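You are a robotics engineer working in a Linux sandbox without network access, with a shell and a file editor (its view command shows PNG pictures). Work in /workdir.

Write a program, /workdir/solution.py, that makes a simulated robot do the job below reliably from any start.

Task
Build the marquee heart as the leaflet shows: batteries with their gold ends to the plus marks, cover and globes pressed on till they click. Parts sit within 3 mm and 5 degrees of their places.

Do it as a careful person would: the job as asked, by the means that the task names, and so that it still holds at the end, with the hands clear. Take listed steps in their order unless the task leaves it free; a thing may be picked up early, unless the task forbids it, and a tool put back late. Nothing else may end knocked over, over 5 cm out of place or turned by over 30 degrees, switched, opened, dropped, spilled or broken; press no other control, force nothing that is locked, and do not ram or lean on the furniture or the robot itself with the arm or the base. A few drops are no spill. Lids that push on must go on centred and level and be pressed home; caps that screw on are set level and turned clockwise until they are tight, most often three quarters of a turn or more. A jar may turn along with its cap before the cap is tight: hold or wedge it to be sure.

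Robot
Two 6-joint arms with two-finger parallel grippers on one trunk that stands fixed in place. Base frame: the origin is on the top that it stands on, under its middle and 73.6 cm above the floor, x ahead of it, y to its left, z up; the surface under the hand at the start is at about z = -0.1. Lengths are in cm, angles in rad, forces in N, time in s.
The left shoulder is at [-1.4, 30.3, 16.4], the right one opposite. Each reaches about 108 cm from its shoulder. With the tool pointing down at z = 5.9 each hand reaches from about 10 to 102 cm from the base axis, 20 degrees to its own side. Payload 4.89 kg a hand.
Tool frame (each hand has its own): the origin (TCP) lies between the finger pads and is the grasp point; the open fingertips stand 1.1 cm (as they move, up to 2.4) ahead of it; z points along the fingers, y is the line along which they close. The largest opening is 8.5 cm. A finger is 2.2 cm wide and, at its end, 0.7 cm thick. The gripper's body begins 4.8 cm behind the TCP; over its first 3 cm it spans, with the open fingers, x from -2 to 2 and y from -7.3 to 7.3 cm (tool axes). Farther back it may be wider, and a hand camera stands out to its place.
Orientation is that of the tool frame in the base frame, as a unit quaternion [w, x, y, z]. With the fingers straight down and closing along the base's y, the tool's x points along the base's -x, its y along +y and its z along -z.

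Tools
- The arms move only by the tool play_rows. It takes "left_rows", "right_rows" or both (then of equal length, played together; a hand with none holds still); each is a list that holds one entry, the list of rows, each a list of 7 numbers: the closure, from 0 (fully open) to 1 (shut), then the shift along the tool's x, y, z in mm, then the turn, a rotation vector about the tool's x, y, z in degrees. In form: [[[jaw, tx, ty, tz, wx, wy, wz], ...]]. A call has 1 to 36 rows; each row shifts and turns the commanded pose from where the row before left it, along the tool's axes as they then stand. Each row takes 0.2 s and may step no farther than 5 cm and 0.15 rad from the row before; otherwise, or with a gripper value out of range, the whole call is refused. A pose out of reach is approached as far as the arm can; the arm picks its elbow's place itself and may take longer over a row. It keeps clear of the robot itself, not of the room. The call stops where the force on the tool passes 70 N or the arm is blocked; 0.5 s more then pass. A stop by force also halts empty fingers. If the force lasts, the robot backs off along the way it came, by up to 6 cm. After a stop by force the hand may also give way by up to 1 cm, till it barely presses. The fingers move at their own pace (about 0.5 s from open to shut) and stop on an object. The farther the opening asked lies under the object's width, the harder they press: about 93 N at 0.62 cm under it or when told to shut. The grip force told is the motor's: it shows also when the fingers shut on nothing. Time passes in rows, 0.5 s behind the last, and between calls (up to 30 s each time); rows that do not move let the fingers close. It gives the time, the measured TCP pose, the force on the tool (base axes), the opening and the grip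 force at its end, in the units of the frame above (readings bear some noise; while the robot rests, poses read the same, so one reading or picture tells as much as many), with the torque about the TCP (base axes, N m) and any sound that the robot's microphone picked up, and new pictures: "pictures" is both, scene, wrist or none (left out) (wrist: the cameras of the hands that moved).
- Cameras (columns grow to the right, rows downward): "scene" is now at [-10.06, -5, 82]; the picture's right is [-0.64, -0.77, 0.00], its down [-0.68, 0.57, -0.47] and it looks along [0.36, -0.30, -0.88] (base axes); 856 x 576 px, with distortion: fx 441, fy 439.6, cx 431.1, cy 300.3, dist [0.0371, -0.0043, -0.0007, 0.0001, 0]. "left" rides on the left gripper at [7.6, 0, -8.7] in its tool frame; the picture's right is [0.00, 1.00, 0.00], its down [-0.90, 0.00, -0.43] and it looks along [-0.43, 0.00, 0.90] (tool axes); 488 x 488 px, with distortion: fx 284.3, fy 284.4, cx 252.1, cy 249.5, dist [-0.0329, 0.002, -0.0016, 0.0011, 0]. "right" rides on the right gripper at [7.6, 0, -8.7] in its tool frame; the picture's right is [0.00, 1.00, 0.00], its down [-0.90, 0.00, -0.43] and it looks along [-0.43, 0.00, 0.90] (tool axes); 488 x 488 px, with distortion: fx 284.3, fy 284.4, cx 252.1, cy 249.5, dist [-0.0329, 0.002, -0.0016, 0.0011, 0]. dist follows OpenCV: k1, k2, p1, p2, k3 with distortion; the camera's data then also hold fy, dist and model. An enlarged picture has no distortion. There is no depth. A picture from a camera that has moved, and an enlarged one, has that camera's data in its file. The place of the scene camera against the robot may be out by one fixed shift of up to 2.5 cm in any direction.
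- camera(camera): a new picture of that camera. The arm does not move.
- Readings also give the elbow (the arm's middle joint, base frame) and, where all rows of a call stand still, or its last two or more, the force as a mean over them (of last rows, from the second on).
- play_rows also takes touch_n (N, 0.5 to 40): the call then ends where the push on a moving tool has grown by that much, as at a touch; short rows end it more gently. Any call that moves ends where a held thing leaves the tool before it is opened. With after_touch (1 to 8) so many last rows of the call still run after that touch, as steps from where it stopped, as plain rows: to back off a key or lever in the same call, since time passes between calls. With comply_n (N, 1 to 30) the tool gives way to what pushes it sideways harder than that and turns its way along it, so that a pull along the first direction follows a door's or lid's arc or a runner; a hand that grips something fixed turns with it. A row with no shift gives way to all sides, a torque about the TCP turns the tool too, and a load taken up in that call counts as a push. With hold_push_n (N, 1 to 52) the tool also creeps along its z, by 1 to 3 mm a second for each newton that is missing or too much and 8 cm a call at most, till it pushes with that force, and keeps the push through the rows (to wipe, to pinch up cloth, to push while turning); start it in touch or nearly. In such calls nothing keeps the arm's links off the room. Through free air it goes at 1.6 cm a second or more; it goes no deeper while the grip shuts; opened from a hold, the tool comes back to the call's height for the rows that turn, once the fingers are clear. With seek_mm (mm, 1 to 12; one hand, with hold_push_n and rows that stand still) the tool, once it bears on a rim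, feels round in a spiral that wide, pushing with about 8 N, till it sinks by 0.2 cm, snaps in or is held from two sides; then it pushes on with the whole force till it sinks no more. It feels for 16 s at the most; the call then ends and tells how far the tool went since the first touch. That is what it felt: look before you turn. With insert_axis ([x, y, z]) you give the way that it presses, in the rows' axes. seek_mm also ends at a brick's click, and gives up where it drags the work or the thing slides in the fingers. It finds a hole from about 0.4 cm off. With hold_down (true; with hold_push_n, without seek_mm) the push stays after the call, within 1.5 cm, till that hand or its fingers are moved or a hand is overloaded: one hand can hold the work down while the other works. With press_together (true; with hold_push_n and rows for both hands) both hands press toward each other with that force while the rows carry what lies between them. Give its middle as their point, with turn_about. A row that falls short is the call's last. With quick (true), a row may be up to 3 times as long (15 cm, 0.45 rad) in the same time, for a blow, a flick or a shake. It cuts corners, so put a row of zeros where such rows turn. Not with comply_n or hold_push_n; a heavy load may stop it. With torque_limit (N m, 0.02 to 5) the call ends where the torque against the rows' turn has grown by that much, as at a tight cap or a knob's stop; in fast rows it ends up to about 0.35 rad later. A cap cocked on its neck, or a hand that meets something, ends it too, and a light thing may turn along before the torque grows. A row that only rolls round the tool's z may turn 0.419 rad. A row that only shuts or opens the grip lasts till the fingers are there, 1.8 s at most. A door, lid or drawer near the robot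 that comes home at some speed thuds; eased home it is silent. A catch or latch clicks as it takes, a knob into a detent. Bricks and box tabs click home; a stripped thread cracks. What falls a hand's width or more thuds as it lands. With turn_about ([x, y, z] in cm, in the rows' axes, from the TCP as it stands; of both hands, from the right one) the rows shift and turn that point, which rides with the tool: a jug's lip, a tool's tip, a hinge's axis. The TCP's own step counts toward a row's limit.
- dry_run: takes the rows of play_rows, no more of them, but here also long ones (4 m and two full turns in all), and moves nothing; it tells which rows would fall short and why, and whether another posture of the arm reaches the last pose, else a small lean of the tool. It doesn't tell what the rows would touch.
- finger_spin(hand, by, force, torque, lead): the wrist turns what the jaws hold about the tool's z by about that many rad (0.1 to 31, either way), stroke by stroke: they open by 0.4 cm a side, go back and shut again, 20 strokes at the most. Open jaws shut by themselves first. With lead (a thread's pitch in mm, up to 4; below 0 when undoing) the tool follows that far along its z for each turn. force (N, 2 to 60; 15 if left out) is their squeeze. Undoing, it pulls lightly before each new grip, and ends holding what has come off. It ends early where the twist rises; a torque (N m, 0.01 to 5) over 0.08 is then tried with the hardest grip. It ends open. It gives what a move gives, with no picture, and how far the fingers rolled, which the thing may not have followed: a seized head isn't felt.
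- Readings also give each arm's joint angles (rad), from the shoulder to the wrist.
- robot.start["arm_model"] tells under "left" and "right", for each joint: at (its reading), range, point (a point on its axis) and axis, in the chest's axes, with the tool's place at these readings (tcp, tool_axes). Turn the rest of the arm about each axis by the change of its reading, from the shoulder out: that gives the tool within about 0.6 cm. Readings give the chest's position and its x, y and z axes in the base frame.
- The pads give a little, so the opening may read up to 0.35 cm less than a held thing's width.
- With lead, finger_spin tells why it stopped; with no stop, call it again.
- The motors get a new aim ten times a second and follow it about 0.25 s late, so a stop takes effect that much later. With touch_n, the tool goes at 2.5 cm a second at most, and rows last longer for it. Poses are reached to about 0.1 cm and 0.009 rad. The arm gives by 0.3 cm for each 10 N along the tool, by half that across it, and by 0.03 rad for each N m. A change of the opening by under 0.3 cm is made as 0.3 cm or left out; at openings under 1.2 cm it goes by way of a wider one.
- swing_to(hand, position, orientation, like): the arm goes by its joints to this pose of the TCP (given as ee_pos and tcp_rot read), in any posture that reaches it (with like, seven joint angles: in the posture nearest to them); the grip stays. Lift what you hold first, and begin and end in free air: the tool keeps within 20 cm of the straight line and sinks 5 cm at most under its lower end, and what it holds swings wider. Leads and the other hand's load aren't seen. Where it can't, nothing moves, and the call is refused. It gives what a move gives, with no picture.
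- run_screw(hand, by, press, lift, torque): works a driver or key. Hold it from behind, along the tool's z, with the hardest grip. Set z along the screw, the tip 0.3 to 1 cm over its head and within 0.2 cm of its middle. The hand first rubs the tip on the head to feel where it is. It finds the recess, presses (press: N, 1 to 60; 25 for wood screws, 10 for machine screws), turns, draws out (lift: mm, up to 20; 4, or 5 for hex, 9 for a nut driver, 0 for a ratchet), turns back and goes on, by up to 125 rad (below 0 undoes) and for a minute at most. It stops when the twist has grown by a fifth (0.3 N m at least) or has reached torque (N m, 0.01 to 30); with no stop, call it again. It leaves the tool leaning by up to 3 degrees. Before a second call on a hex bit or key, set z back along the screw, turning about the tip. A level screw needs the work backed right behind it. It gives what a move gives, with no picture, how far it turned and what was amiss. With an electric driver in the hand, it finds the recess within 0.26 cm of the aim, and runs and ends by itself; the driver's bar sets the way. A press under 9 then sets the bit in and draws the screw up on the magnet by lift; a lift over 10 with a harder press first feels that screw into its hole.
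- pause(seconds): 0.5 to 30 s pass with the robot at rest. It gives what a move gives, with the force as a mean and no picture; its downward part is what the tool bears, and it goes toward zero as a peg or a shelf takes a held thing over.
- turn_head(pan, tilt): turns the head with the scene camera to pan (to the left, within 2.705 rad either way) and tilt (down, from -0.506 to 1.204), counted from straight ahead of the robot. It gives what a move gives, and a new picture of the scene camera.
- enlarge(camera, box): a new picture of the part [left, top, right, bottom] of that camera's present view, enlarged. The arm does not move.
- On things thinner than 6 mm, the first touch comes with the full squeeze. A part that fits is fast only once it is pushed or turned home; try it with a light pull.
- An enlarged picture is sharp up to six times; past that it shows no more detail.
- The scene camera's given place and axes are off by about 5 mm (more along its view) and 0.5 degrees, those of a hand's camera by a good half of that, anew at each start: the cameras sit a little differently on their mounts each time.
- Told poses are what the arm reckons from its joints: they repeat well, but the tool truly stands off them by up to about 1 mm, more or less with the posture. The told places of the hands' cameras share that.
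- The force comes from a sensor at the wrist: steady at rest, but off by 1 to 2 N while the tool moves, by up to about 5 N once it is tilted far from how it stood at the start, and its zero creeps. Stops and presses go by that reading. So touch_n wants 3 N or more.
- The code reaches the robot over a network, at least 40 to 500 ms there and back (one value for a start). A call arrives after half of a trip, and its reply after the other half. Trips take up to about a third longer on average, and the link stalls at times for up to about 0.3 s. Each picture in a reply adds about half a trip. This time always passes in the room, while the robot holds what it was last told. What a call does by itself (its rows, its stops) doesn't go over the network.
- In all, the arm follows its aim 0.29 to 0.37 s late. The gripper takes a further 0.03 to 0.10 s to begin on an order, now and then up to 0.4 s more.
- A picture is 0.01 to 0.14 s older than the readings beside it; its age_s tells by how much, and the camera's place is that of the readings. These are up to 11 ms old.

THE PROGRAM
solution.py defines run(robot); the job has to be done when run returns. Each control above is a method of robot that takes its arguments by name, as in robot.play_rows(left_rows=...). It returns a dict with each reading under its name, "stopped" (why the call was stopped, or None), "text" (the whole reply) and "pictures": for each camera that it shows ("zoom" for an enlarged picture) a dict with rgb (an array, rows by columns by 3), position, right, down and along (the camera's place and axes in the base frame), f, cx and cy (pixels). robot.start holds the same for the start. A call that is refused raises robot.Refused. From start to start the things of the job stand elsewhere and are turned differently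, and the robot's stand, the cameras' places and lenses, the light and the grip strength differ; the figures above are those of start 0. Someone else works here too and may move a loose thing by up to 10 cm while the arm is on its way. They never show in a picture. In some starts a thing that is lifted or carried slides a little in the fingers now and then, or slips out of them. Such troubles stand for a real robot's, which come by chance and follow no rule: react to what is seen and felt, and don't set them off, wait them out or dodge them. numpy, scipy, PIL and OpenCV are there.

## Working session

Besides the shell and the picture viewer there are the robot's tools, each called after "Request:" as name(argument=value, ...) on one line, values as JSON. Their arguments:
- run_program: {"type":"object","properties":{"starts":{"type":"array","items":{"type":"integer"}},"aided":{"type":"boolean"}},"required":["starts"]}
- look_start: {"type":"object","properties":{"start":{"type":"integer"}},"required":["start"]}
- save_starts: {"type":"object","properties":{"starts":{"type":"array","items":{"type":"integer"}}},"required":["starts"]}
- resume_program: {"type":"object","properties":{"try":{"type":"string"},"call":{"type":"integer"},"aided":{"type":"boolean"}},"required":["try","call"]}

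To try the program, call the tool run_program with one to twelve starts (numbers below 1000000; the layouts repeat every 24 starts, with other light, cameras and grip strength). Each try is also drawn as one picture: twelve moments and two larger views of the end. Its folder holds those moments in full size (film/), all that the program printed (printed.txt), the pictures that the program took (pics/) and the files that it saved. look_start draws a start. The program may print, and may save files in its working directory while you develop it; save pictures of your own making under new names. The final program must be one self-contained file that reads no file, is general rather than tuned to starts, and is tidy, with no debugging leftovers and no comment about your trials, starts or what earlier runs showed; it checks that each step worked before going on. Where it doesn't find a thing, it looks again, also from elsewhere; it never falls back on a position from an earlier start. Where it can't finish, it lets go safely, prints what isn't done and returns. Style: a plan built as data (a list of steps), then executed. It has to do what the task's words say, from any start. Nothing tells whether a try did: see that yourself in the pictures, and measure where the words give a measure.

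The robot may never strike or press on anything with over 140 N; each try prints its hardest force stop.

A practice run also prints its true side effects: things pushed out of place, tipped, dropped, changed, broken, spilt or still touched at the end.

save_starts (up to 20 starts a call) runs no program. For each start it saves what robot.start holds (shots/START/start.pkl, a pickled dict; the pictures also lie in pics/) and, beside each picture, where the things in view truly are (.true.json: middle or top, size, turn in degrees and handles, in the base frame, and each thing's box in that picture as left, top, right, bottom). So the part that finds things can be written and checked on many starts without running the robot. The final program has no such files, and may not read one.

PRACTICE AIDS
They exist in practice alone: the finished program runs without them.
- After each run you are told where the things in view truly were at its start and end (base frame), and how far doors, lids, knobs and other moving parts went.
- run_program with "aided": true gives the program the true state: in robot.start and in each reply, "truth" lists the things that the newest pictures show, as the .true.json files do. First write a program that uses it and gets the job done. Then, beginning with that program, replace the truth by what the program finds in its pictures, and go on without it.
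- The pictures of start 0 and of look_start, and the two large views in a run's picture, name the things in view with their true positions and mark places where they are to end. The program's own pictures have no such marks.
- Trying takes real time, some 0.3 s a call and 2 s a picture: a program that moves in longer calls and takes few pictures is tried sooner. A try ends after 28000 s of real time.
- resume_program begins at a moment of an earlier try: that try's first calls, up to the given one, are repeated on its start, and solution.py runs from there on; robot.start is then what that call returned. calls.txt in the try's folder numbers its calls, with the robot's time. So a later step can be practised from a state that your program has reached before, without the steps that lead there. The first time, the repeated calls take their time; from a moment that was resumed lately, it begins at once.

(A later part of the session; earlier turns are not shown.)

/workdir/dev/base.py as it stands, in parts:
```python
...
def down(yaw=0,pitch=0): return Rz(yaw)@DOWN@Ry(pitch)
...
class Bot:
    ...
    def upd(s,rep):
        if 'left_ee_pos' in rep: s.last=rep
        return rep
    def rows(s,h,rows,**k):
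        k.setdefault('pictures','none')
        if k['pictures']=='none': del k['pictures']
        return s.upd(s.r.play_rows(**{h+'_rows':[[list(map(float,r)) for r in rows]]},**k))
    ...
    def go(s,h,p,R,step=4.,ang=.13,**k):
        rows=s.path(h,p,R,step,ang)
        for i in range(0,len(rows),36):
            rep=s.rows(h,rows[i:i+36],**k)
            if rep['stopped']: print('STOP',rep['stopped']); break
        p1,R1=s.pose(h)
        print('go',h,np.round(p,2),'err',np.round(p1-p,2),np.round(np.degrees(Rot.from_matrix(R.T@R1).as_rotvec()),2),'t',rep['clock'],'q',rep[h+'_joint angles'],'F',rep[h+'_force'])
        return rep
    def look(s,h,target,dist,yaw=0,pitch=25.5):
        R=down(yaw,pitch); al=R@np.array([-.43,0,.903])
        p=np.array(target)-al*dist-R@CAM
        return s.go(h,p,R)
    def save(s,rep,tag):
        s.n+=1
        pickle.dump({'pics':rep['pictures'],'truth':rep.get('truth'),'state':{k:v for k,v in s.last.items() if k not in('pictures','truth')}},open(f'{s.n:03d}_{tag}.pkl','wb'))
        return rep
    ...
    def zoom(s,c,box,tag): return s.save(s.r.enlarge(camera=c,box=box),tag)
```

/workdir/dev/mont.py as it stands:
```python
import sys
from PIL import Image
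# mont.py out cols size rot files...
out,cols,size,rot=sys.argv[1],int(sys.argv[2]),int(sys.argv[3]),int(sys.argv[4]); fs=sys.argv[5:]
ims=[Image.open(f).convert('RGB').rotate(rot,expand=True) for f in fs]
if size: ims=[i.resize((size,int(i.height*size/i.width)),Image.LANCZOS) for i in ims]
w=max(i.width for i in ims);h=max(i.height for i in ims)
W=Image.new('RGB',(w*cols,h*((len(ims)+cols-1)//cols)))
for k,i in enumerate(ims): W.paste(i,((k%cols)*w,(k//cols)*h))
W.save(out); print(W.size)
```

View /workdir/pics/a.png

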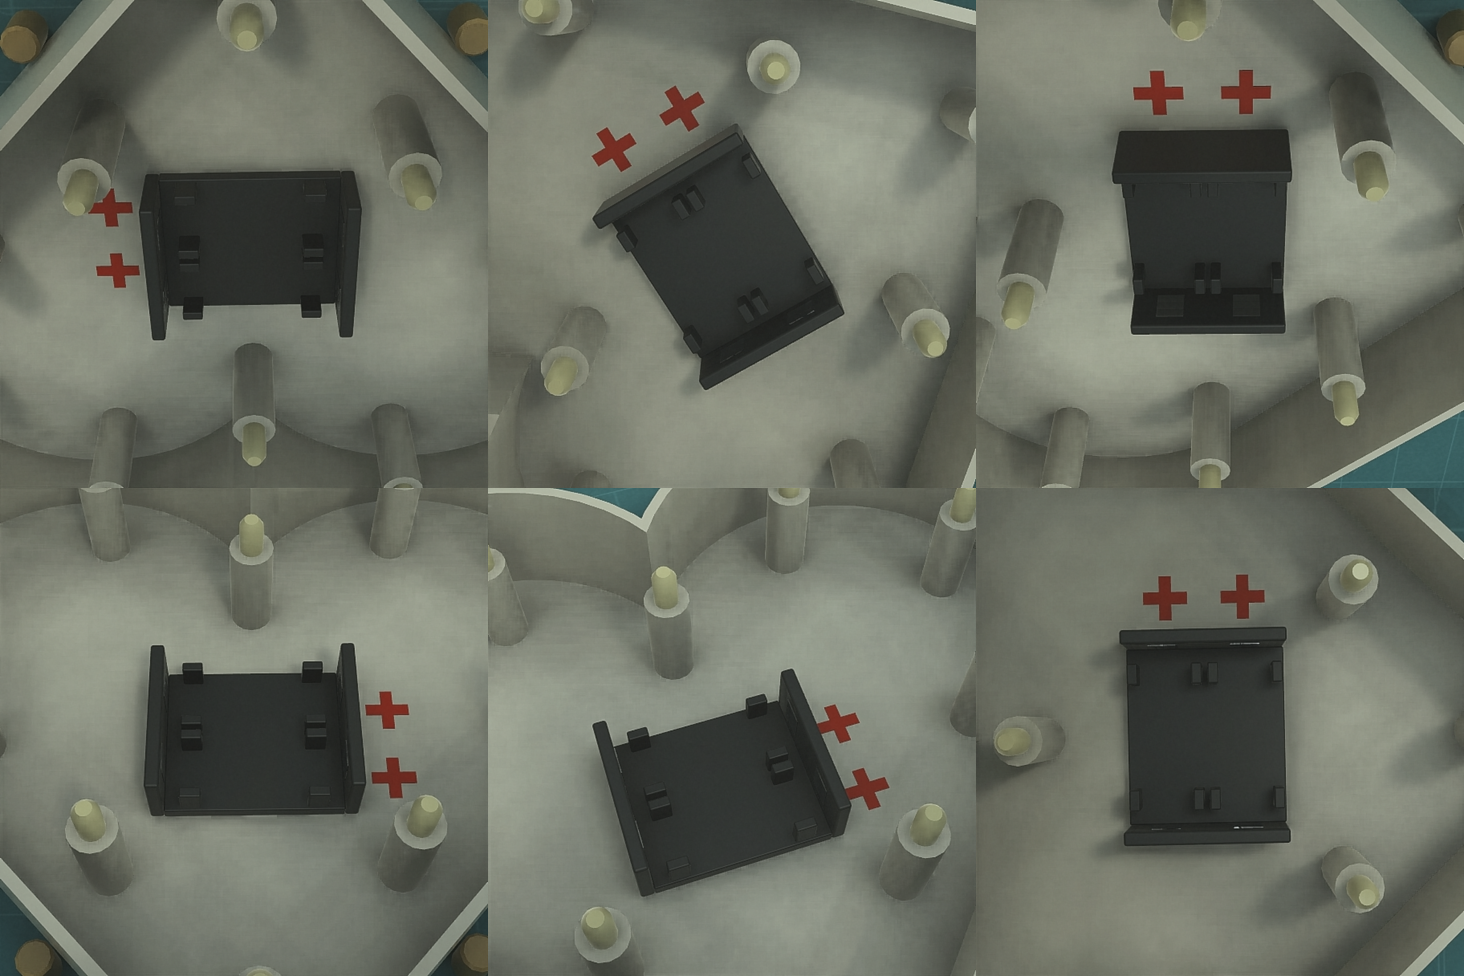

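View /workdir/pics/b.png

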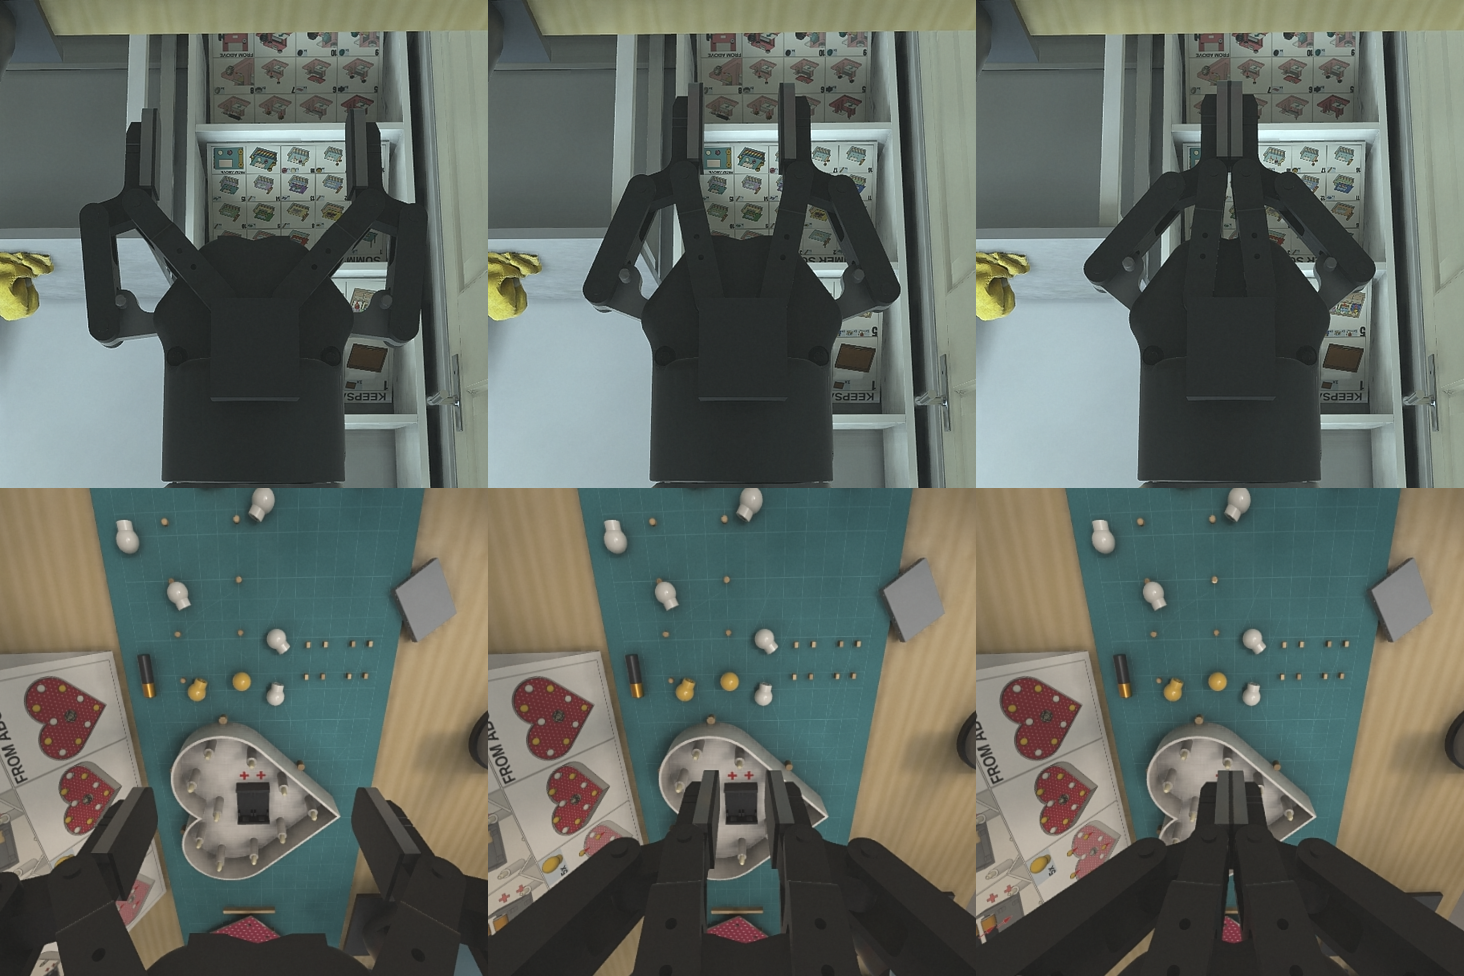

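```bash
cd /workdir; cat > dev/u.py <<'E'
import pickle,glob,numpy as np,cv2,sys
from scipy.optimize import least_squares
from scipy.spatial.transform import Rotation as Rot
np.set_printoptions(precision=3,suppress=True,linewidth=170)
def q2R(q): return Rot.from_quat([q[1],q[2],q[3],q[0]]).as_matrix()
class V:
    def __init__(s,f,cal=None):
        d=pickle.load(open(f,'rb')); p=list(d['pics'].values())[0]; s.d=d; s.name=f
        s.rgb=p['rgb']; s.p0=np.array(p['position']); M=np.c_[p['right'],p['down'],p['along']]
        s.R0=Rot.from_matrix(M).as_matrix()
        s.K=np.array([[p['f'],0,p['cx']],[0,p.get('fy',p['f']),p['cy']],[0,0,1]]); s.dist=np.array(p.get('dist',np.zeros(5)),float)
        s.set(np.zeros(6) if cal is None else cal)
    def set(s,c):
        s.p=s.p0+s.R0@c[:3]; s.R=s.R0@Rot.from_rotvec(c[3:6]).as_matrix()
    def proj(s,X):
        X=(np.atleast_2d(X)-s.p)@s.R
        return cv2.projectPoints(X,np.zeros(3),np.zeros(3),s.K,s.dist)[0][:,0]
    def ray(s,uv):
        n=cv2.undistortPoints(np.atleast_2d(uv).astype(float)[:,None],s.K,s.dist)[:,0]
        d=np.c_[n,np.ones(len(n))]@s.R.T
        return d/np.linalg.norm(d,axis=1)[:,None]
    def onz(s,uv,z):
        d=s.ray(uv); return s.p+d*((z-s.p[2])/d[:,2])[:,None]
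def tri(obs):
    A=np.zeros((3,3));b=np.zeros(3)
    for v,uv in obs:
        d=v.ray(uv)[0];M=np.eye(3)-np.outer(d,d);A+=M;b+=M@v.p
    X=np.linalg.solve(A,b)
    return X,np.array([np.linalg.norm(v.proj(X)[0]-uv) for v,uv in obs])
E
cat > dev/m1.py <<'E'
from u import *
vs=[V(f) for f in sorted(glob.glob('runs/005_start27/*shell*.pkl'))]
obs=[]
P0=np.array([[33.1,5.6,.4],[35.3,5.6,.4]])
for v in vs:
    im=v.rgb.astype(float); r=(im[...,0]-im[...,1])/(im.sum(2)+20)
    n,l,st,c=cv2.connectedComponentsWithStats((r>.2).astype(np.uint8))
    for k in range(2):
        uv=v.proj(P0[k])[0]; 
        if n<2: continue
        i=1+np.argmin(np.linalg.norm(c[1:]-uv,axis=1))
        X=v.onz(np.argwhere(l==i)[:,::-1],.4)
        d=(P0[k]-v.p); zc=d@v.R[:,2]; area=st[i,4]*zc**3/v.K[0,0]**2/abs(d[2])
        if np.linalg.norm(X.mean(0)-P0[k])<.9 and 'z.pkl' in v.name and area>.55: obs.append((v,k,c[i]))
        if 'z.pkl' in v.name: print(v.name[-14:],k,X.mean(0),round(area,2))
def res(x):
    r=[]
    for v,k,uv in obs:
        v.set(x[:6]); r+=list(v.proj(x[6+3*k:9+3*k])[0]-uv)
    return np.r_[r,x[:3]/.3,x[3:6]/.005]
s=least_squares(res,np.r_[np.zeros(6),P0.ravel()])
print(s.x[:3],np.degrees(s.x[3:6]),s.x[6:]); print(s.fun); print(np.sqrt(np.diag(np.linalg.inv(s.jac.T@s.jac))))
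np.save('dev/cal27.npy',s.x[:6])
for v in vs[:6]:
    st=v.d['state'];R=q2R(st['right_tcp_rot']);print((v.p0-st['right_ee_pos'])@R,(R.T@v.R0).T.ravel(),v.K[0],v.K[1])
E
python3 dev/m1.py; cat runs/005_start27/pics/092_zoom.json
```

```text
002_shellz.pkl 0 [34.186  5.507  0.4  ] 0.72
002_shellz.pkl 1 [34.186  5.507  0.4  ] 0.72
004_shellz.pkl 0 [34.312  5.505  0.4  ] 0.6
004_shellz.pkl 1 [34.312  5.505  0.4  ] 0.7
006_shellz.pkl 0 [34.084  5.753  0.4  ] 0.72
006_shellz.pkl 1 [36.381  5.787  0.4  ] 0.72
008_shellz.pkl 0 [33.982  5.79   0.4  ] 0.71
008_shellz.pkl 1 [36.275  5.831  0.4  ] 0.71
010_shellz.pkl 0 [33.936  5.857  0.4  ] 0.71
010_shellz.pkl 1 [36.242  5.895  0.4  ] 0.74
012_shellz.pkl 0 [33.696  5.724  0.4  ] 0.71
012_shellz.pkl 1 [35.99   5.762  0.4  ] 0.73
014_shellz.pkl 0 [33.634  5.577  0.4  ] 0.69
014_shellz.pkl 1 [35.921  5.61   0.4  ] 0.71
016_shellz.pkl 0 [33.647  5.604  0.4  ] 0.7
016_shellz.pkl 1 [35.913  5.653  0.4  ] 0.72
018_shellz.pkl 0 [33.689  5.686  0.4  ] 0.68
018_shellz.pkl 1 [35.966  5.731  0.4  ] 0.68
020_shellz.pkl 0 [33.691  5.687  0.4  ] 0.68
020_shellz.pkl 1 [35.968  5.733  0.4  ] 0.68
022_shellz.pkl 0 [34.304  5.555  0.4  ] 0.0
022_shellz.pkl 1 [35.967  5.433  0.4  ] 0.71
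024_shellz.pkl 0 [33.792  5.949  0.4  ] 0.03
024_shellz.pkl 1 [36.006  5.448  0.4  ] 0.72
026_shellz.pkl 0 [33.743  5.901  0.4  ] 0.04
026_shellz.pkl 1 [35.971  5.429  0.4  ] 0.71
[ 0.014 -0.185 -0.014] [ 0.174  0.087 -0.071] [33.909  5.539  0.457 36.194  5.586  0.475]
[-0.468  0.426  0.427 -0.273  0.36  -0.1   -0.355 -0.239 -0.641 -0.313 -0.136  0.064  0.031 -0.405  0.267  0.267  0.28   0.061  0.331  0.329  0.362  0.089  0.054 -0.5
 -0.403  0.883 -0.042 -0.422  0.047 -0.615 -0.047  0.607  0.304 -0.248]
[0.109 0.111 0.15  0.004 0.004 0.004 0.033 0.041 0.04  0.037 0.047 0.054]
[ 7.58  -0.132 -8.71 ] [ 0.002  1.    -0.002 -0.903  0.001 -0.429 -0.429  0.003  0.903] [284.3   0.  252.1] [  0.  284.4 249.5]
[ 7.575 -0.152 -8.723] [ 0.002  1.    -0.003 -0.903  0.001 -0.429 -0.429  0.003  0.903] [862.    0.  250.7] [  0.  862.  241.9]
[ 7.58  -0.122 -8.654] [ 0.     1.     0.001 -0.903  0.001 -0.43  -0.43  -0.001  0.903] [284.3   0.  252.1] [  0.  284.4 249.5]
[ 7.57  -0.122 -8.652] [ 0.     1.     0.001 -0.903  0.001 -0.429 -0.429 -0.001  0.903] [862.    0.  250.7] [  0.  862.  241.9]
[ 7.628 -0.064 -8.634] [-0.002  1.     0.003 -0.902 -0.001 -0.431 -0.431 -0.003  0.902] [284.3   0.  252.1] [  0.  284.4 249.5]
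[ 7.625 -0.051 -8.635] [-0.003  1.     0.003 -0.902 -0.001 -0.431 -0.431 -0.004  0.902] [862.    0.  250.7] [  0.  862.  241.9]
{"position": [35.03, -15.61, 33.69], "right": [-1.0, 0.0056, -0.0017], "down": [0.0043, 0.9035, 0.4285], "along": [0.0039, 0.4285, -0.9036], "f": 269.6, "cx": 253.3, "cy": 248.1, "age_s": 0.027}
```

```bash
cd /workdir; sed -i 's/\[\[33.1,5.6,.4\],\[35.3,5.6,.4\]\]/[[33.9,5.6,.4],[36.2,5.6,.4]]/; s/area>.55/area>.66/; /print(v.name\[-14:\]/d; s/for v in vs\[:6\]/for v in vs[::2]/; s/,v.K\[0\],v.K\[1\])/)/' dev/m1.py; python3 dev/m1.py; grep -E "^go" runs/005_start27/printed.txt | head -3
```

```text
[-0.037 -0.181 -0.004] [ 0.193  0.184 -0.134] [33.926  5.543  0.445 36.213  5.585  0.446]
[-0.604 -0.102 -0.431 -0.637  0.135 -0.284 -0.25   0.16  -0.249  0.254  0.666  0.534  0.734  0.368 -0.441  0.393 -0.573  0.346  0.352 -0.436  0.402 -0.418 -0.282 -0.498
 -0.443 -0.599 -0.093  0.052  0.135 -0.157  0.158  0.289  0.244  0.273  0.222  0.35   0.325  0.3    0.227 -0.605 -0.224  0.779  0.126 -0.531 -0.124 -0.602 -0.013  0.673
  0.642 -0.466]
[0.093 0.102 0.123 0.004 0.004 0.003 0.02  0.025 0.034 0.022 0.027 0.031]
[ 7.58  -0.132 -8.71 ] [ 0.002  1.    -0.002 -0.903  0.001 -0.429 -0.429  0.003  0.903]
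[ 7.58  -0.122 -8.654] [ 0.     1.     0.001 -0.903  0.001 -0.43  -0.43  -0.001  0.903]
[ 7.628 -0.064 -8.634] [-0.002  1.     0.003 -0.902 -0.001 -0.431 -0.431 -0.003  0.902]
[ 7.591 -0.124 -8.619] [-0.001  1.     0.001 -0.903 -0.001 -0.43  -0.43  -0.001  0.903]
[ 7.592 -0.089 -8.629] [ 0.     1.     0.    -0.903  0.    -0.429 -0.429  0.     0.903]
[ 7.581 -0.109 -8.648] [-0.001  1.     0.001 -0.903 -0.    -0.431 -0.431 -0.001  0.903]
[ 7.606 -0.122 -8.685] [ 0.     1.    -0.002 -0.903 -0.001 -0.43  -0.43   0.002  0.903]
[ 7.583 -0.159 -8.636] [ 0.002  1.    -0.002 -0.903  0.001 -0.43  -0.43   0.002  0.903]
[ 7.605 -0.123 -8.638] [ 0.001  1.     0.001 -0.902  0.002 -0.432 -0.432  0.     0.902]
[ 7.588 -0.128 -8.666] [ 0.001  1.     0.001 -0.903  0.002 -0.43  -0.43  -0.     0.903]
[ 7.587 -0.125 -8.678] [ 0.001  1.     0.    -0.903  0.001 -0.43  -0.43  -0.     0.903]
[ 7.637 -0.097 -8.67 ] [ 0.     1.    -0.    -0.902  0.    -0.431 -0.431  0.     0.902]
[ 7.582 -0.131 -8.661] [ 0.001  1.    -0.001 -0.903  0.    -0.43  -0.43   0.001  0.903]
go left [40 45 35] err [0.   0.01 0.01] [ 0.23 -0.23  0.  ] t 2.4 q [-0.496, -0.429, 0.0, 1.894, 1.466, 1.567, -0.494] F [-0.2, -0.3, -0.1]
go right [37.43  9.7  14.88] err [-0.06  0.01 -0.07] [ 0.2  -0.09  0.16] t 6.7 q [0.689, 0.469, 0.0, 1.471, 1.587, 1.297, 0.642] F [-0.8, 0.6, 1.1]
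go right [29.37  9.7  14.3 ] err [ 0.   -0.03  0.09] [-0.34 -0.1   0.03] t 9.5 q [0.969, 0.237, 0.0, 1.885, 2.225, 1.712, 0.962] F [0.6, 0.3, -0.9]
```

```bash
cd /workdir; cat > dev/m2.py <<'E'
from u import *
cal=np.load('dev/cal27.npy')
vs=[V(f,cal) for f in sorted(glob.glob('runs/005_start27/*shellz.pkl'))]
T=[vs[i] for i in (1,2,4,7,9,3)]
def t(name,*pts):
    obs=[]
    for x,y in pts:
        k=int(x//488)+3*int(y//488); obs.append((T[k],np.array([x%488,y%488])))
    X,e=tri(obs); print(name,X,e)
t('notch tip',(254,458),(251,521),(665,574),(1012,742),(1014,321),(556,385))
t('notch shoulder',(254,427),(251,547),(667,599),(1018,741),(1023,288),(563,367))
t('R low tip',(76,207),(426,804),(930,812),(1360,571),(1375,191),(776,70))
t('R low sh',(83,175),(420,828),(924,834),(1354,578),(1368,160),(774,66))
t('L low tip',(424,201),(84,807),(596,916),(1366,894),(1347,419),(936,347))
t('wall + near outer',(141,209),(365,782),(850,799),(1286,628),(1292,171),(741,134))
t('wall + far outer',(153,339),(354,644),(793,670),(1120,631),(1113,172),(593,216))
t('wall - near outer',(362,206),(145,784),(636,865),(1291,842),(1285,333),(843,314))
t('wall - far outer',(352,336),(152,646),(593,725),(1125,845),(1132,334),(706,389))
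t('wall + far inner',(165,339),(342,644),(781,673),(1120,644),(1113,182),(600,227))
t('wall + far outer foot',(1118,131),(601,205))
t('mid block top',(193,726),(655,794),(1197,790),(1201,281))
# wide views rectified
ws=[V(f,cal) for f in sorted(glob.glob('runs/005_start27/*shell.pkl'))]
out=[]
for v in (ws[3],ws[6]):
    g=np.stack(np.meshgrid(np.arange(-14,14,.04),np.arange(14,-14,-.04)),-1)
    X=np.stack([35+g[...,1],9.7-g[...,0],0*g[...,0]+4.6],-1).reshape(-1,3)
    m=v.proj(X).reshape(700,700,2).astype(np.float32)
    out.append(cv2.remap(v.rgb,m,None,cv2.INTER_CUBIC))
cv2.imwrite('pics/a.png',np.hstack(out)[...,::-1])
E
python3 dev/m2.py
```

```text
notch tip [39.765  9.724  4.758] [0.607 0.849 0.677 2.995 1.079 1.351]
notch shoulder [39.841  9.728  3.543] [1.371 1.428 1.394 0.144 2.594 1.153]
R low tip [31.132  5.593  4.735] [0.948 2.683 3.593 1.699 2.68  1.751]
R low sh [31.086  5.558  3.481] [2.249 0.757 2.19  1.718 0.675 0.91 ]
L low tip [30.978 13.554  4.788] [2.608 1.464 3.029 2.792 0.885 2.425]
wall + near outer [32.778  6.705  2.451] [3.328 1.049 6.528 0.56  2.491 4.297]
wall + far outer [37.288  6.749  2.364] [0.965 0.631 0.639 1.179 0.46  1.473]
wall - near outer [32.692 12.514  2.455] [4.032 0.811 5.602 0.959 1.714 0.233]
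wall - far outer [37.182 12.619  2.377] [0.582 0.932 0.634 1.057 0.349 0.705]
wall + far inner [37.307  7.099  2.331] [1.194 0.801 0.695 0.717 0.206 1.651]
wall + far outer foot [37.371  6.793  0.418] [0.977 0.906]
mid block top [35.174 11.372  1.307] [1.836 4.086 7.183 2.593]
```

View /workdir/pics/a.png

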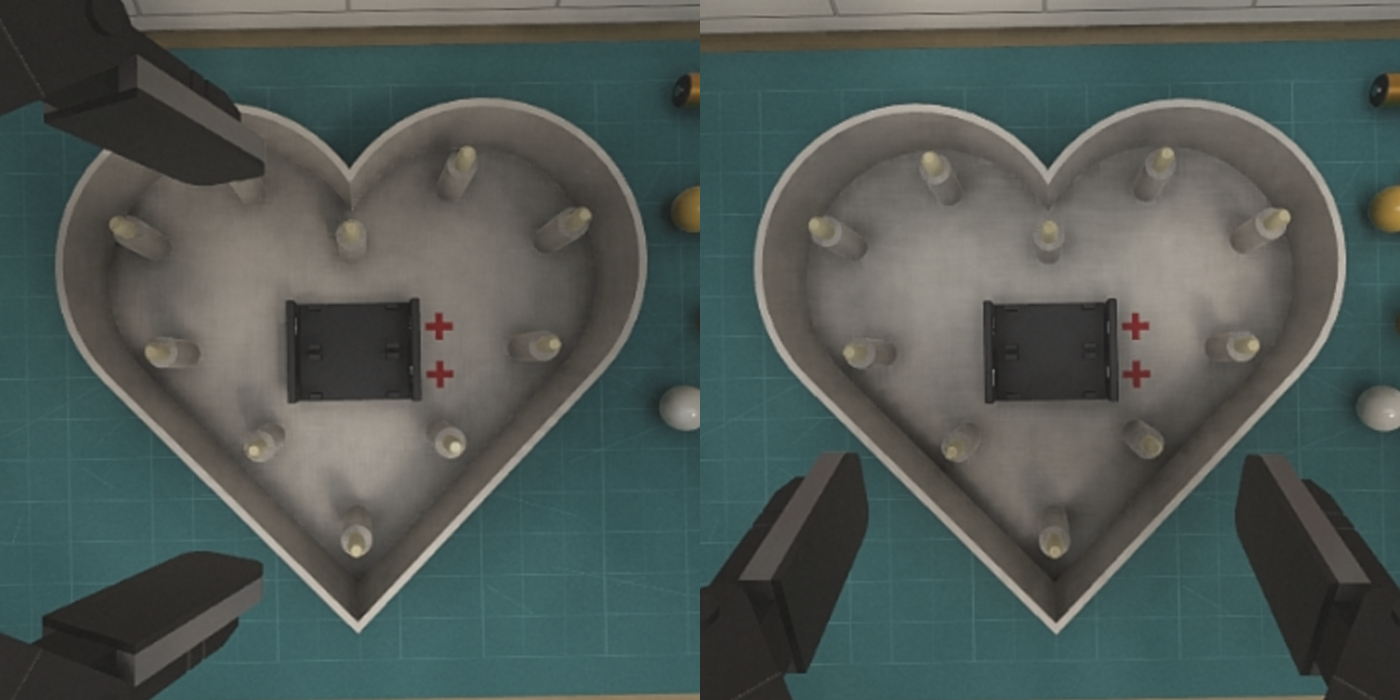

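```bash
cd /workdir; cat > dev/m3.py <<'E'
from u import *
fs=sorted(glob.glob('runs/005_start27/*grip.pkl'))
for k,(i,pts) in enumerate([(4,[(157,109),(143,109),(128,124),(125,180),(82,208),(90,335),(155,200),(205,237),(250,238),(163,400),(345,109)]),(7,[(702,84),(688,84),(674,98),(670,155),(660,175),(625,180),(584,290),(700,172),(780,84)]),(12,[(1229,81),(1216,81),(1203,95),(1200,160),(1160,178),(1085,270),(1229,168)])]):
    v=V(fs[i]); st=v.d['state']; p=np.array(st['right_ee_pos']); R=q2R(st['right_tcp_rot'])
    d=v.ray(np.array(pts)-[488*k,0]); t=((p-v.p)@R[:,0])/(d@R[:,0]); X=(v.p+d*t[:,None]-p)@R
    print(st['right_finger_gap'],[tuple(np.round(x[1:],2).tolist()) for x in X])
E
python3 dev/m3.py
cat > dev/k.py <<'E'
from u import *
def fk(q,s):
    q1,q2,_,q3,q4,q5,q6=q
    f=np.array([np.cos(q1),np.sin(q1),0]);n=np.array([-np.sin(q1),np.cos(q1),0]);z=np.array([0,0,1.])
    dr=lambda a: f*np.sin(a)+z*np.cos(a)
    a5=dr(q2+q3-q4+np.pi/2)
    zt=np.cos(q5)*n*-1+np.sin(q5)*np.cross(n,a5)
    cols=[np.eye(3)[0],np.eye(3)[1],z,n,dr(q2),dr(q2+q3),a5,zt]
    y0=np.cross(zt,-a5)
    xt=-a5*np.cos(q6)+y0*np.sin(q6)
    M=np.diag([1,s,1.])
    return M@np.array(cols).T, M@np.c_[xt,np.cross(zt,xt),zt]@M
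for h,s in(('right',1),('left',-1)):
    A=[];b=[];e=[]
    for f in glob.glob('runs/00[45]*/*.pkl')+glob.glob('shots/*/start.pkl'):
        d=pickle.load(open(f,'rb')); st=d.get('state',d)
        C,R=fk(st[h+'_joint angles'],s); A.append(C); b.append(st[h+'_ee_pos']); e.append(Rot.from_matrix(R.T@q2R(st[h+'_tcp_rot'])).as_rotvec())
    A=np.vstack(A);b=np.hstack(b);x=np.linalg.lstsq(A,b,rcond=None)[0];print(x,np.std(A@x-b),np.abs(e).max(0),np.std(e,0))
E
python3 dev/k.py
```

```text
8.53 [(4.25, 1.29), (4.89, 1.29), (5.55, 0.55), (5.59, -2.14), (7.45, -3.45), (6.84, -9.11), (4.22, -3.07), (1.98, -4.77), (-0.01, -4.81), (3.65, -11.85), (-4.36, 1.31)]
3.43 [(1.65, 2.53), (2.3, 2.52), (2.93, 1.82), (3.06, -0.95), (3.49, -1.91), (5.06, -2.14), (6.67, -7.16), (1.7, -1.76), (-1.95, 2.53)]
0.0 [(-0.17, 2.65), (0.43, 2.65), (1.03, 1.95), (1.15, -1.22), (2.93, -2.08), (6.13, -6.31), (-0.16, -1.6)]
[  9.336 -39.474  -6.438   9.845  42.33   32.892  13.957   1.811] 4.52801082279384 [0.748 1.901 0.002] [0.288 0.501 0.001]
[  5.38  -31.166 -14.977   5.301  34.679  60.863 -16.13  -15.284] 3.8989780380596515 [0.639 1.545 0.003] [0.275 0.692 0.001]
```

```bash
cd /workdir; sed -i 's/np.cos(q5)\*n\*-1/np.cos(q5)*n/' dev/k.py; python3 dev/k.py; python3 - <<'E'
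import pickle,numpy as np
for s in (0,3,5):
    d=pickle.load(open(f'/workdir/shots/{s}/start.pkl','rb')); print(d['chest position'],d['arm_model']['right']['point'][0],d['arm_model']['right']['range'], d['pictures']['scene']['position'])
E
```

```text
[  5.994 -41.991  16.441  13.408  42.472  39.206  10.006  24.217] 0.03455794281994338 [0.002 0.002 0.002] [0.001 0.001 0.001]
[  5.992 -42.014  16.409  13.417  42.477  39.239   9.975  24.203] 0.02755664219213325 [0.002 0.003 0.002] [0.001 0.001 0.001]
[-0.01, -0.0, 16.4] [6.0, -42.0, 0.0] [[-2.96706, 2.96706], [-1.65806, 1.95477], [0.0, 0.0], [0.03491, 2.86234], [-1.15192, 4.76475], [-2.96706, 2.96706], [-3.05433, 3.05433]] [-10.06  -5.    82.  ]
[-0.02, 0.01, 16.38] [6.0, -42.0, 0.0] [[-2.96706, 2.96706], [-1.65806, 1.95477], [0.0, 0.0], [0.03491, 2.86234], [-1.15192, 4.76475], [-2.96706, 2.96706], [-3.05433, 3.05433]] [-8.88  1.45 81.6 ]
[-0.0, -0.02, 16.41] [6.0, -42.0, 0.0] [[-2.96706, 2.96706], [-1.65806, 1.95477], [0.0, 0.0], [0.03491, 2.86234], [-1.15192, 4.76475], [-2.96706, 2.96706], [-3.05433, 3.05433]] [-9.66 -5.89 82.82]
```

```bash
cd /workdir; cat > dev/e3.py <<'E'
def odd(r): return [l for l in r['text'].split('\n') if not l.startswith(('left_','right_','chest','head','clock'))], [k for k in r if not k.startswith(('left_','right_','chest','head'))]
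def run(robot):
    b=Bot(robot)
    b.go('right',[35,-8,25],down(0))
    b.look('left',[35,-8,30],38,-90,-50)
    b.jaw['right']=.75; b.rows('right',[[.75,0,0,0,0,0,0]])
    b.zoom('left',[150,150,350,350],'grip')
    b.go('left',[35,40,35],down())
    for i in range(4):
        r=b.rows('right',[[.75,0,0,0,0,0,0]] if i<2 else [[.75,10,0,0,0,0,0]],pictures='wrist'); print(r['right_ee_pos'],r['pictures']['right']['position'],r['pictures']['right']['along'])
    r=robot.camera(camera='right'); print(r['pictures']['right']['position'],r.keys())
    b.upd(robot.pause(seconds=1)); r=robot.camera(camera='right'); print(r['pictures']['right']['position'])
    b.jaw['right']=0
    b.look('right',[32.3,-6.1,1.1],17,80,-35); b.zoom('right',[212,210,292,290],'globe')
    b.look('right',[32.3,-6.1,1.1],17,80,25.5); b.zoom('right',[212,210,292,290],'globe')
    b.look('right',[32.3,-6.1,1.1],17,0,0); b.zoom('right',[212,210,292,290],'globe')
    b.jaw['right']=1
    b.go('right',[27,-19,8],down()); b.go('right',[27,-19,3.5],down())
    r=b.rows('right',[[1,0,0,2,0,0,0]]*10,touch_n=4); print(odd(r),r['stopped'],r['right_ee_pos'],r['right_force'])
    for dz in (0,0,2,2,2,0,2,0,-2,-2,-2,-2,-2,-2):
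        r=b.rows('right',[[1,0,0,dz,0,0,0]]); print(dz,r['stopped'],r['right_ee_pos'],r['right_force'])
    r=b.rows('right',[[1,0,0,0,0,0,0]]*10,hold_push_n=30); print(odd(r),r['stopped'],r['right_ee_pos'],r['right_force'],r['clock'])
    r=b.rows('right',[[1,0,0,0,0,0,0]]*2); print(odd(r),r['stopped'],r['right_ee_pos'],r['right_force'],r['clock'])
    r=b.rows('right',[[1,0,0,-30,0,0,0]]); print(odd(r),r['stopped'],r['right_ee_pos'],r['right_force'],r['clock'])
    r=robot.dry_run(right_rows=[[[1,130,-180,0,0,0,0]]]); print(r)
    r=robot.dry_run(right_rows=[[[1,10,0,0,0,0,0]]]); print(r)
E
cat dev/base.py dev/e3.py > solution.py
```

```text
(no output)
```

Request:
run_program(starts=[27])

```text
start 27: the program ran to its end; ended at 56 s after 40 calls; force stops 1, the hardest at 70 N; side effects: none; picture: runs/006_start27/film.png
truly, at the start (base frame, cm): heart face middle [36.8, 45.3, 1.8], turned -8.0 degrees; battery middle [23.3, -28.2, 0.8], turned -142.0 degrees; battery middle [47.5, -8.3, 0.8], turned 91.0 degrees; battery cover middle [16.5, -16.1, 0.2], turned -54.0 degrees; bulb globe middle [34.2, -24.5, 1.1], turned -31.0 degrees; bulb globe middle [36.3, -7.8, 1.4], turned -89.0 degrees; bulb globe middle [32.3, -12.2, 1.1], turned 39.0 degrees; bulb globe middle [34.3, -29.1, 1.1], turned -28.0 degrees; bulb globe middle [32.3, -6.1, 1.1], turned -10.0 degrees; bulb globe middle [45.4, -35.5, 0.2], turned -159.0 degrees; bulb globe middle [42.7, -16.7, 1.1], turned 24.0 degrees; bulb globe middle [38.9, -26.9, 1.1], turned -94.0 degrees; bulb globe middle [47.3, -21.9, 1.1], turned 4.0 degrees; bulb globe middle [41.6, -6.6, 1.1], turned -26.0 degrees; marquee heart leaflet middle [60.8, 10.1, 12.4], turned -89.0 degrees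; heart shell middle [34.3, 9.7, 2.5], turned -89.0 degrees
truly, at the end (base frame, cm): heart face middle [36.8, 45.3, 1.8], turned -8.0 degrees; battery middle [23.3, -28.2, 0.8], turned -141.0 degrees; battery middle [47.5, -8.3, 0.8], turned 91.0 degrees; battery cover middle [16.5, -16.1, 0.2], turned -54.0 degrees; bulb globe middle [36.3, -7.8, 1.4], turned -89.0 degrees; bulb globe middle [32.3, -12.2, 1.1], turned 39.0 degrees; bulb globe middle [34.3, -29.1, 1.1], turned -28.0 degrees; bulb globe middle [32.3, -6.1, 1.1], turned -10.0 degrees; bulb globe middle [42.7, -16.7, 1.1], turned 24.0 degrees; bulb globe middle [47.3, -21.9, 1.1], turned 4.0 degrees; bulb globe middle [41.6, -6.6, 1.1], turned -26.0 degrees; project board middle [34.0, 9.7, 0.2], turned -89.0 degrees; heart shell middle [34.3, 9.7, 2.5], turned -89.0 degrees; marquee heart leaflet middle [60.8, 10.1, 12.4], turned -89.0 degrees
nd)', 'pictures']) stopped in row 8 (right hand): the force on the tool changed by as much as was asked; the commanded pose now lies on the row's line, as far along as the tool got [26.99, -19.07, 2.43] [0.6, 0.9, 0.9]
0 None [26.99, -19.07, 2.44] [0.4, 1.1, 0.3]
0 None [26.99, -19.07, 2.44] [0.7, 0.7, 0.5]
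2 None [26.99, -19.07, 2.43] [-1.0, -0.2, 6.8]
2 None [26.99, -19.07, 2.43] [-2.8, -0.8, 13.1]
2 None [26.99, -19.07, 2.43] [-4.6, -1.8, 19.5]
0 None [26.99, -19.07, 2.43] [-4.2, -1.8, 19.5]
2 None [26.99, -19.07, 2.43] [-5.9, -2.4, 25.9]
0 None [26.99, -19.07, 2.43] [-5.8, -2.5, 25.8]
-2 None [26.99, -19.07, 2.43] [-4.6, -1.9, 19.2]
-2 None [27.0, -19.07, 2.43] [-2.7, -1.0, 12.9]
-2 None [27.0, -19.07, 2.43] [-1.1, 0.0, 6.7]
-2 None [27.0, -19.06, 2.44] [0.6, 1.0, 0.7]
-2 None [27.0, -19.08, 2.62] [-0.4, 0.5, 0.0]
-2 None [26.99, -19.06, 2.82] [0.3, 0.7, -0.1]
(["right joints allow a turn about the tool's z of: [2.618, -3.316]", 'stops so far: 1, the hardest at 70 N', 'stopped in row 3 (right hand): the force on the tool passed its limit at 70 N (the readings are from after the stop); the commanded pose is now the measured one'], ['stopped', 'text', 'clock', "right joints allow a turn about the tool's z of", 'stops so far', 'stopped in row 3 (right hand)', 'pictures']) stopped in row 3 (right hand): the force on the tool passed its limit at 70 N (the readings are from after the stop); the commanded pose is now the measured one [27.03, -19.08, 2.41] [-0.3, 0.3, 2.7] 53.1
(["right joints allow a turn about the tool's z of: [2.618, -3.316]", 'stops so far: 1, the hardest at 70 N'], ['stopped', 'text', 'clock', "right joints allow a turn about the tool's z of", 'stops so far', 'pictures']) None [27.02, -19.09, 2.41] [-0.6, 0.0, 1.3] 54.4
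(["right joints allow a turn about the tool's z of: [2.618, -3.316]", 'stops so far: 1, the hardest at 70 N'], ['stopped', 'text', 'clock', "right joints allow a turn about the tool's z of", 'stops so far', 'pictures']) None [27.0, -19.07, 5.4] [0.4, 0.9, 0.1] 55.5
{'stopped': None, 'text': "right hand would fall short: row 1 (row 1: the arm would meet the robot's body; short by 13.9 cm and 0.0 rad; no clear posture reaches the last pose from here)", 'right hand would fall short': "row 1 (row 1: the arm would meet the robot's body; short by 13.9 cm and 0.0 rad; no clear posture reaches the last pose from here)", 'pictures': {}}
{'stopped': None, 'text': 'every row is in reach', 'every row is in reach': '', 'pictures': {}}
```

```bash
cd /workdir; D=$(ls -d runs/* | tail -1); head -14 $D/printed.txt;  python3 dev/mont.py pics/a.png 4 400 0 $D/pics/*zoom.png
```

```text
go right [35 -8 25] err [-0.03 -0.03 -0.02] [0.11 0.   0.  ] t 3.3 q [0.56, -0.129, 0.0, 1.941, 1.812, 1.573, 0.56] F [0.2, 1.1, 0.2]
go left [35.   17.24 39.77] err [ 0.   -0.03  0.06] [-0.36 -0.23 -0.01] t 7.2 q [-0.26, -0.546, 0.0, 1.977, 1.14, 0.731, -1.958] F [1.0, 2.1, -0.3]
go left [35 40 35] err [0.05 0.05 0.06] [-0.11  0.11  0.23] t 12.9 q [-0.41, -0.562, 0.0, 1.957, 1.391, 1.573, -0.414] F [0.0, -0.7, 0.1]
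[35.02, -8.05, 24.98] [27.42 -8.17 33.63] [ 0.4299 -0.001  -0.9029]
[35.02, -8.05, 24.98] [27.42 -8.17 33.63] [ 0.4299 -0.001  -0.9029]
[34.03, -8.1, 25.01] [26.42 -8.18 33.65] [ 4.306e-01 -7.000e-04 -9.025e-01]
[33.04, -8.04, 24.99] [25.46 -8.15 33.66] [ 0.4306 -0.0012 -0.9025]
[25.46 -8.14 33.67] dict_keys(['stopped', 'text', 'taken', 'pictures'])
[25.47 -8.14 33.67]
go right [31.68 -9.62  6.71] err [-0.03  0.03  0.08] [-0.12 -0.01 -0.1 ] t 23.8 q [0.211, -0.023, 0.0, 2.688, 2.918, 1.009, -1.112] F [0.0, -0.2, -0.1]
go right [32.84 -3.02  6.98] err [ 0.02 -0.08  0.01] [ 0.21 -0.1   0.2 ] t 26.9 q [0.806, 0.354, 0.0, 1.868, 1.848, 1.815, -0.541] F [1.3, 1.1, -0.6]
go right [32.59 -6.1   7.75] err [-0.03  0.09 -0.03] [0.11 0.34 0.23] t 30.6 q [0.63, 0.098, 0.0, 2.224, 2.314, 1.569, 0.634] F [-0.1, 1.3, -0.4]
go right [ 27 -19   8] err [ 0.    0.02 -0.03] [-0.23 -0.23  0.  ] t 32.7 q [0.386, -0.291, 0.0, 2.553, 2.269, 1.569, 0.387] F [0.3, 0.5, -0.1]
go right [ 27.  -19.    3.5] err [-0.02 -0.05  0.09] [0.23 0.11 0.  ] t 34.0 q [0.386, -0.15, 0.0, 2.616, 2.463, 1.573, 0.387] F [-0.3, 0.4, 0.4]
(1600, 400)
```

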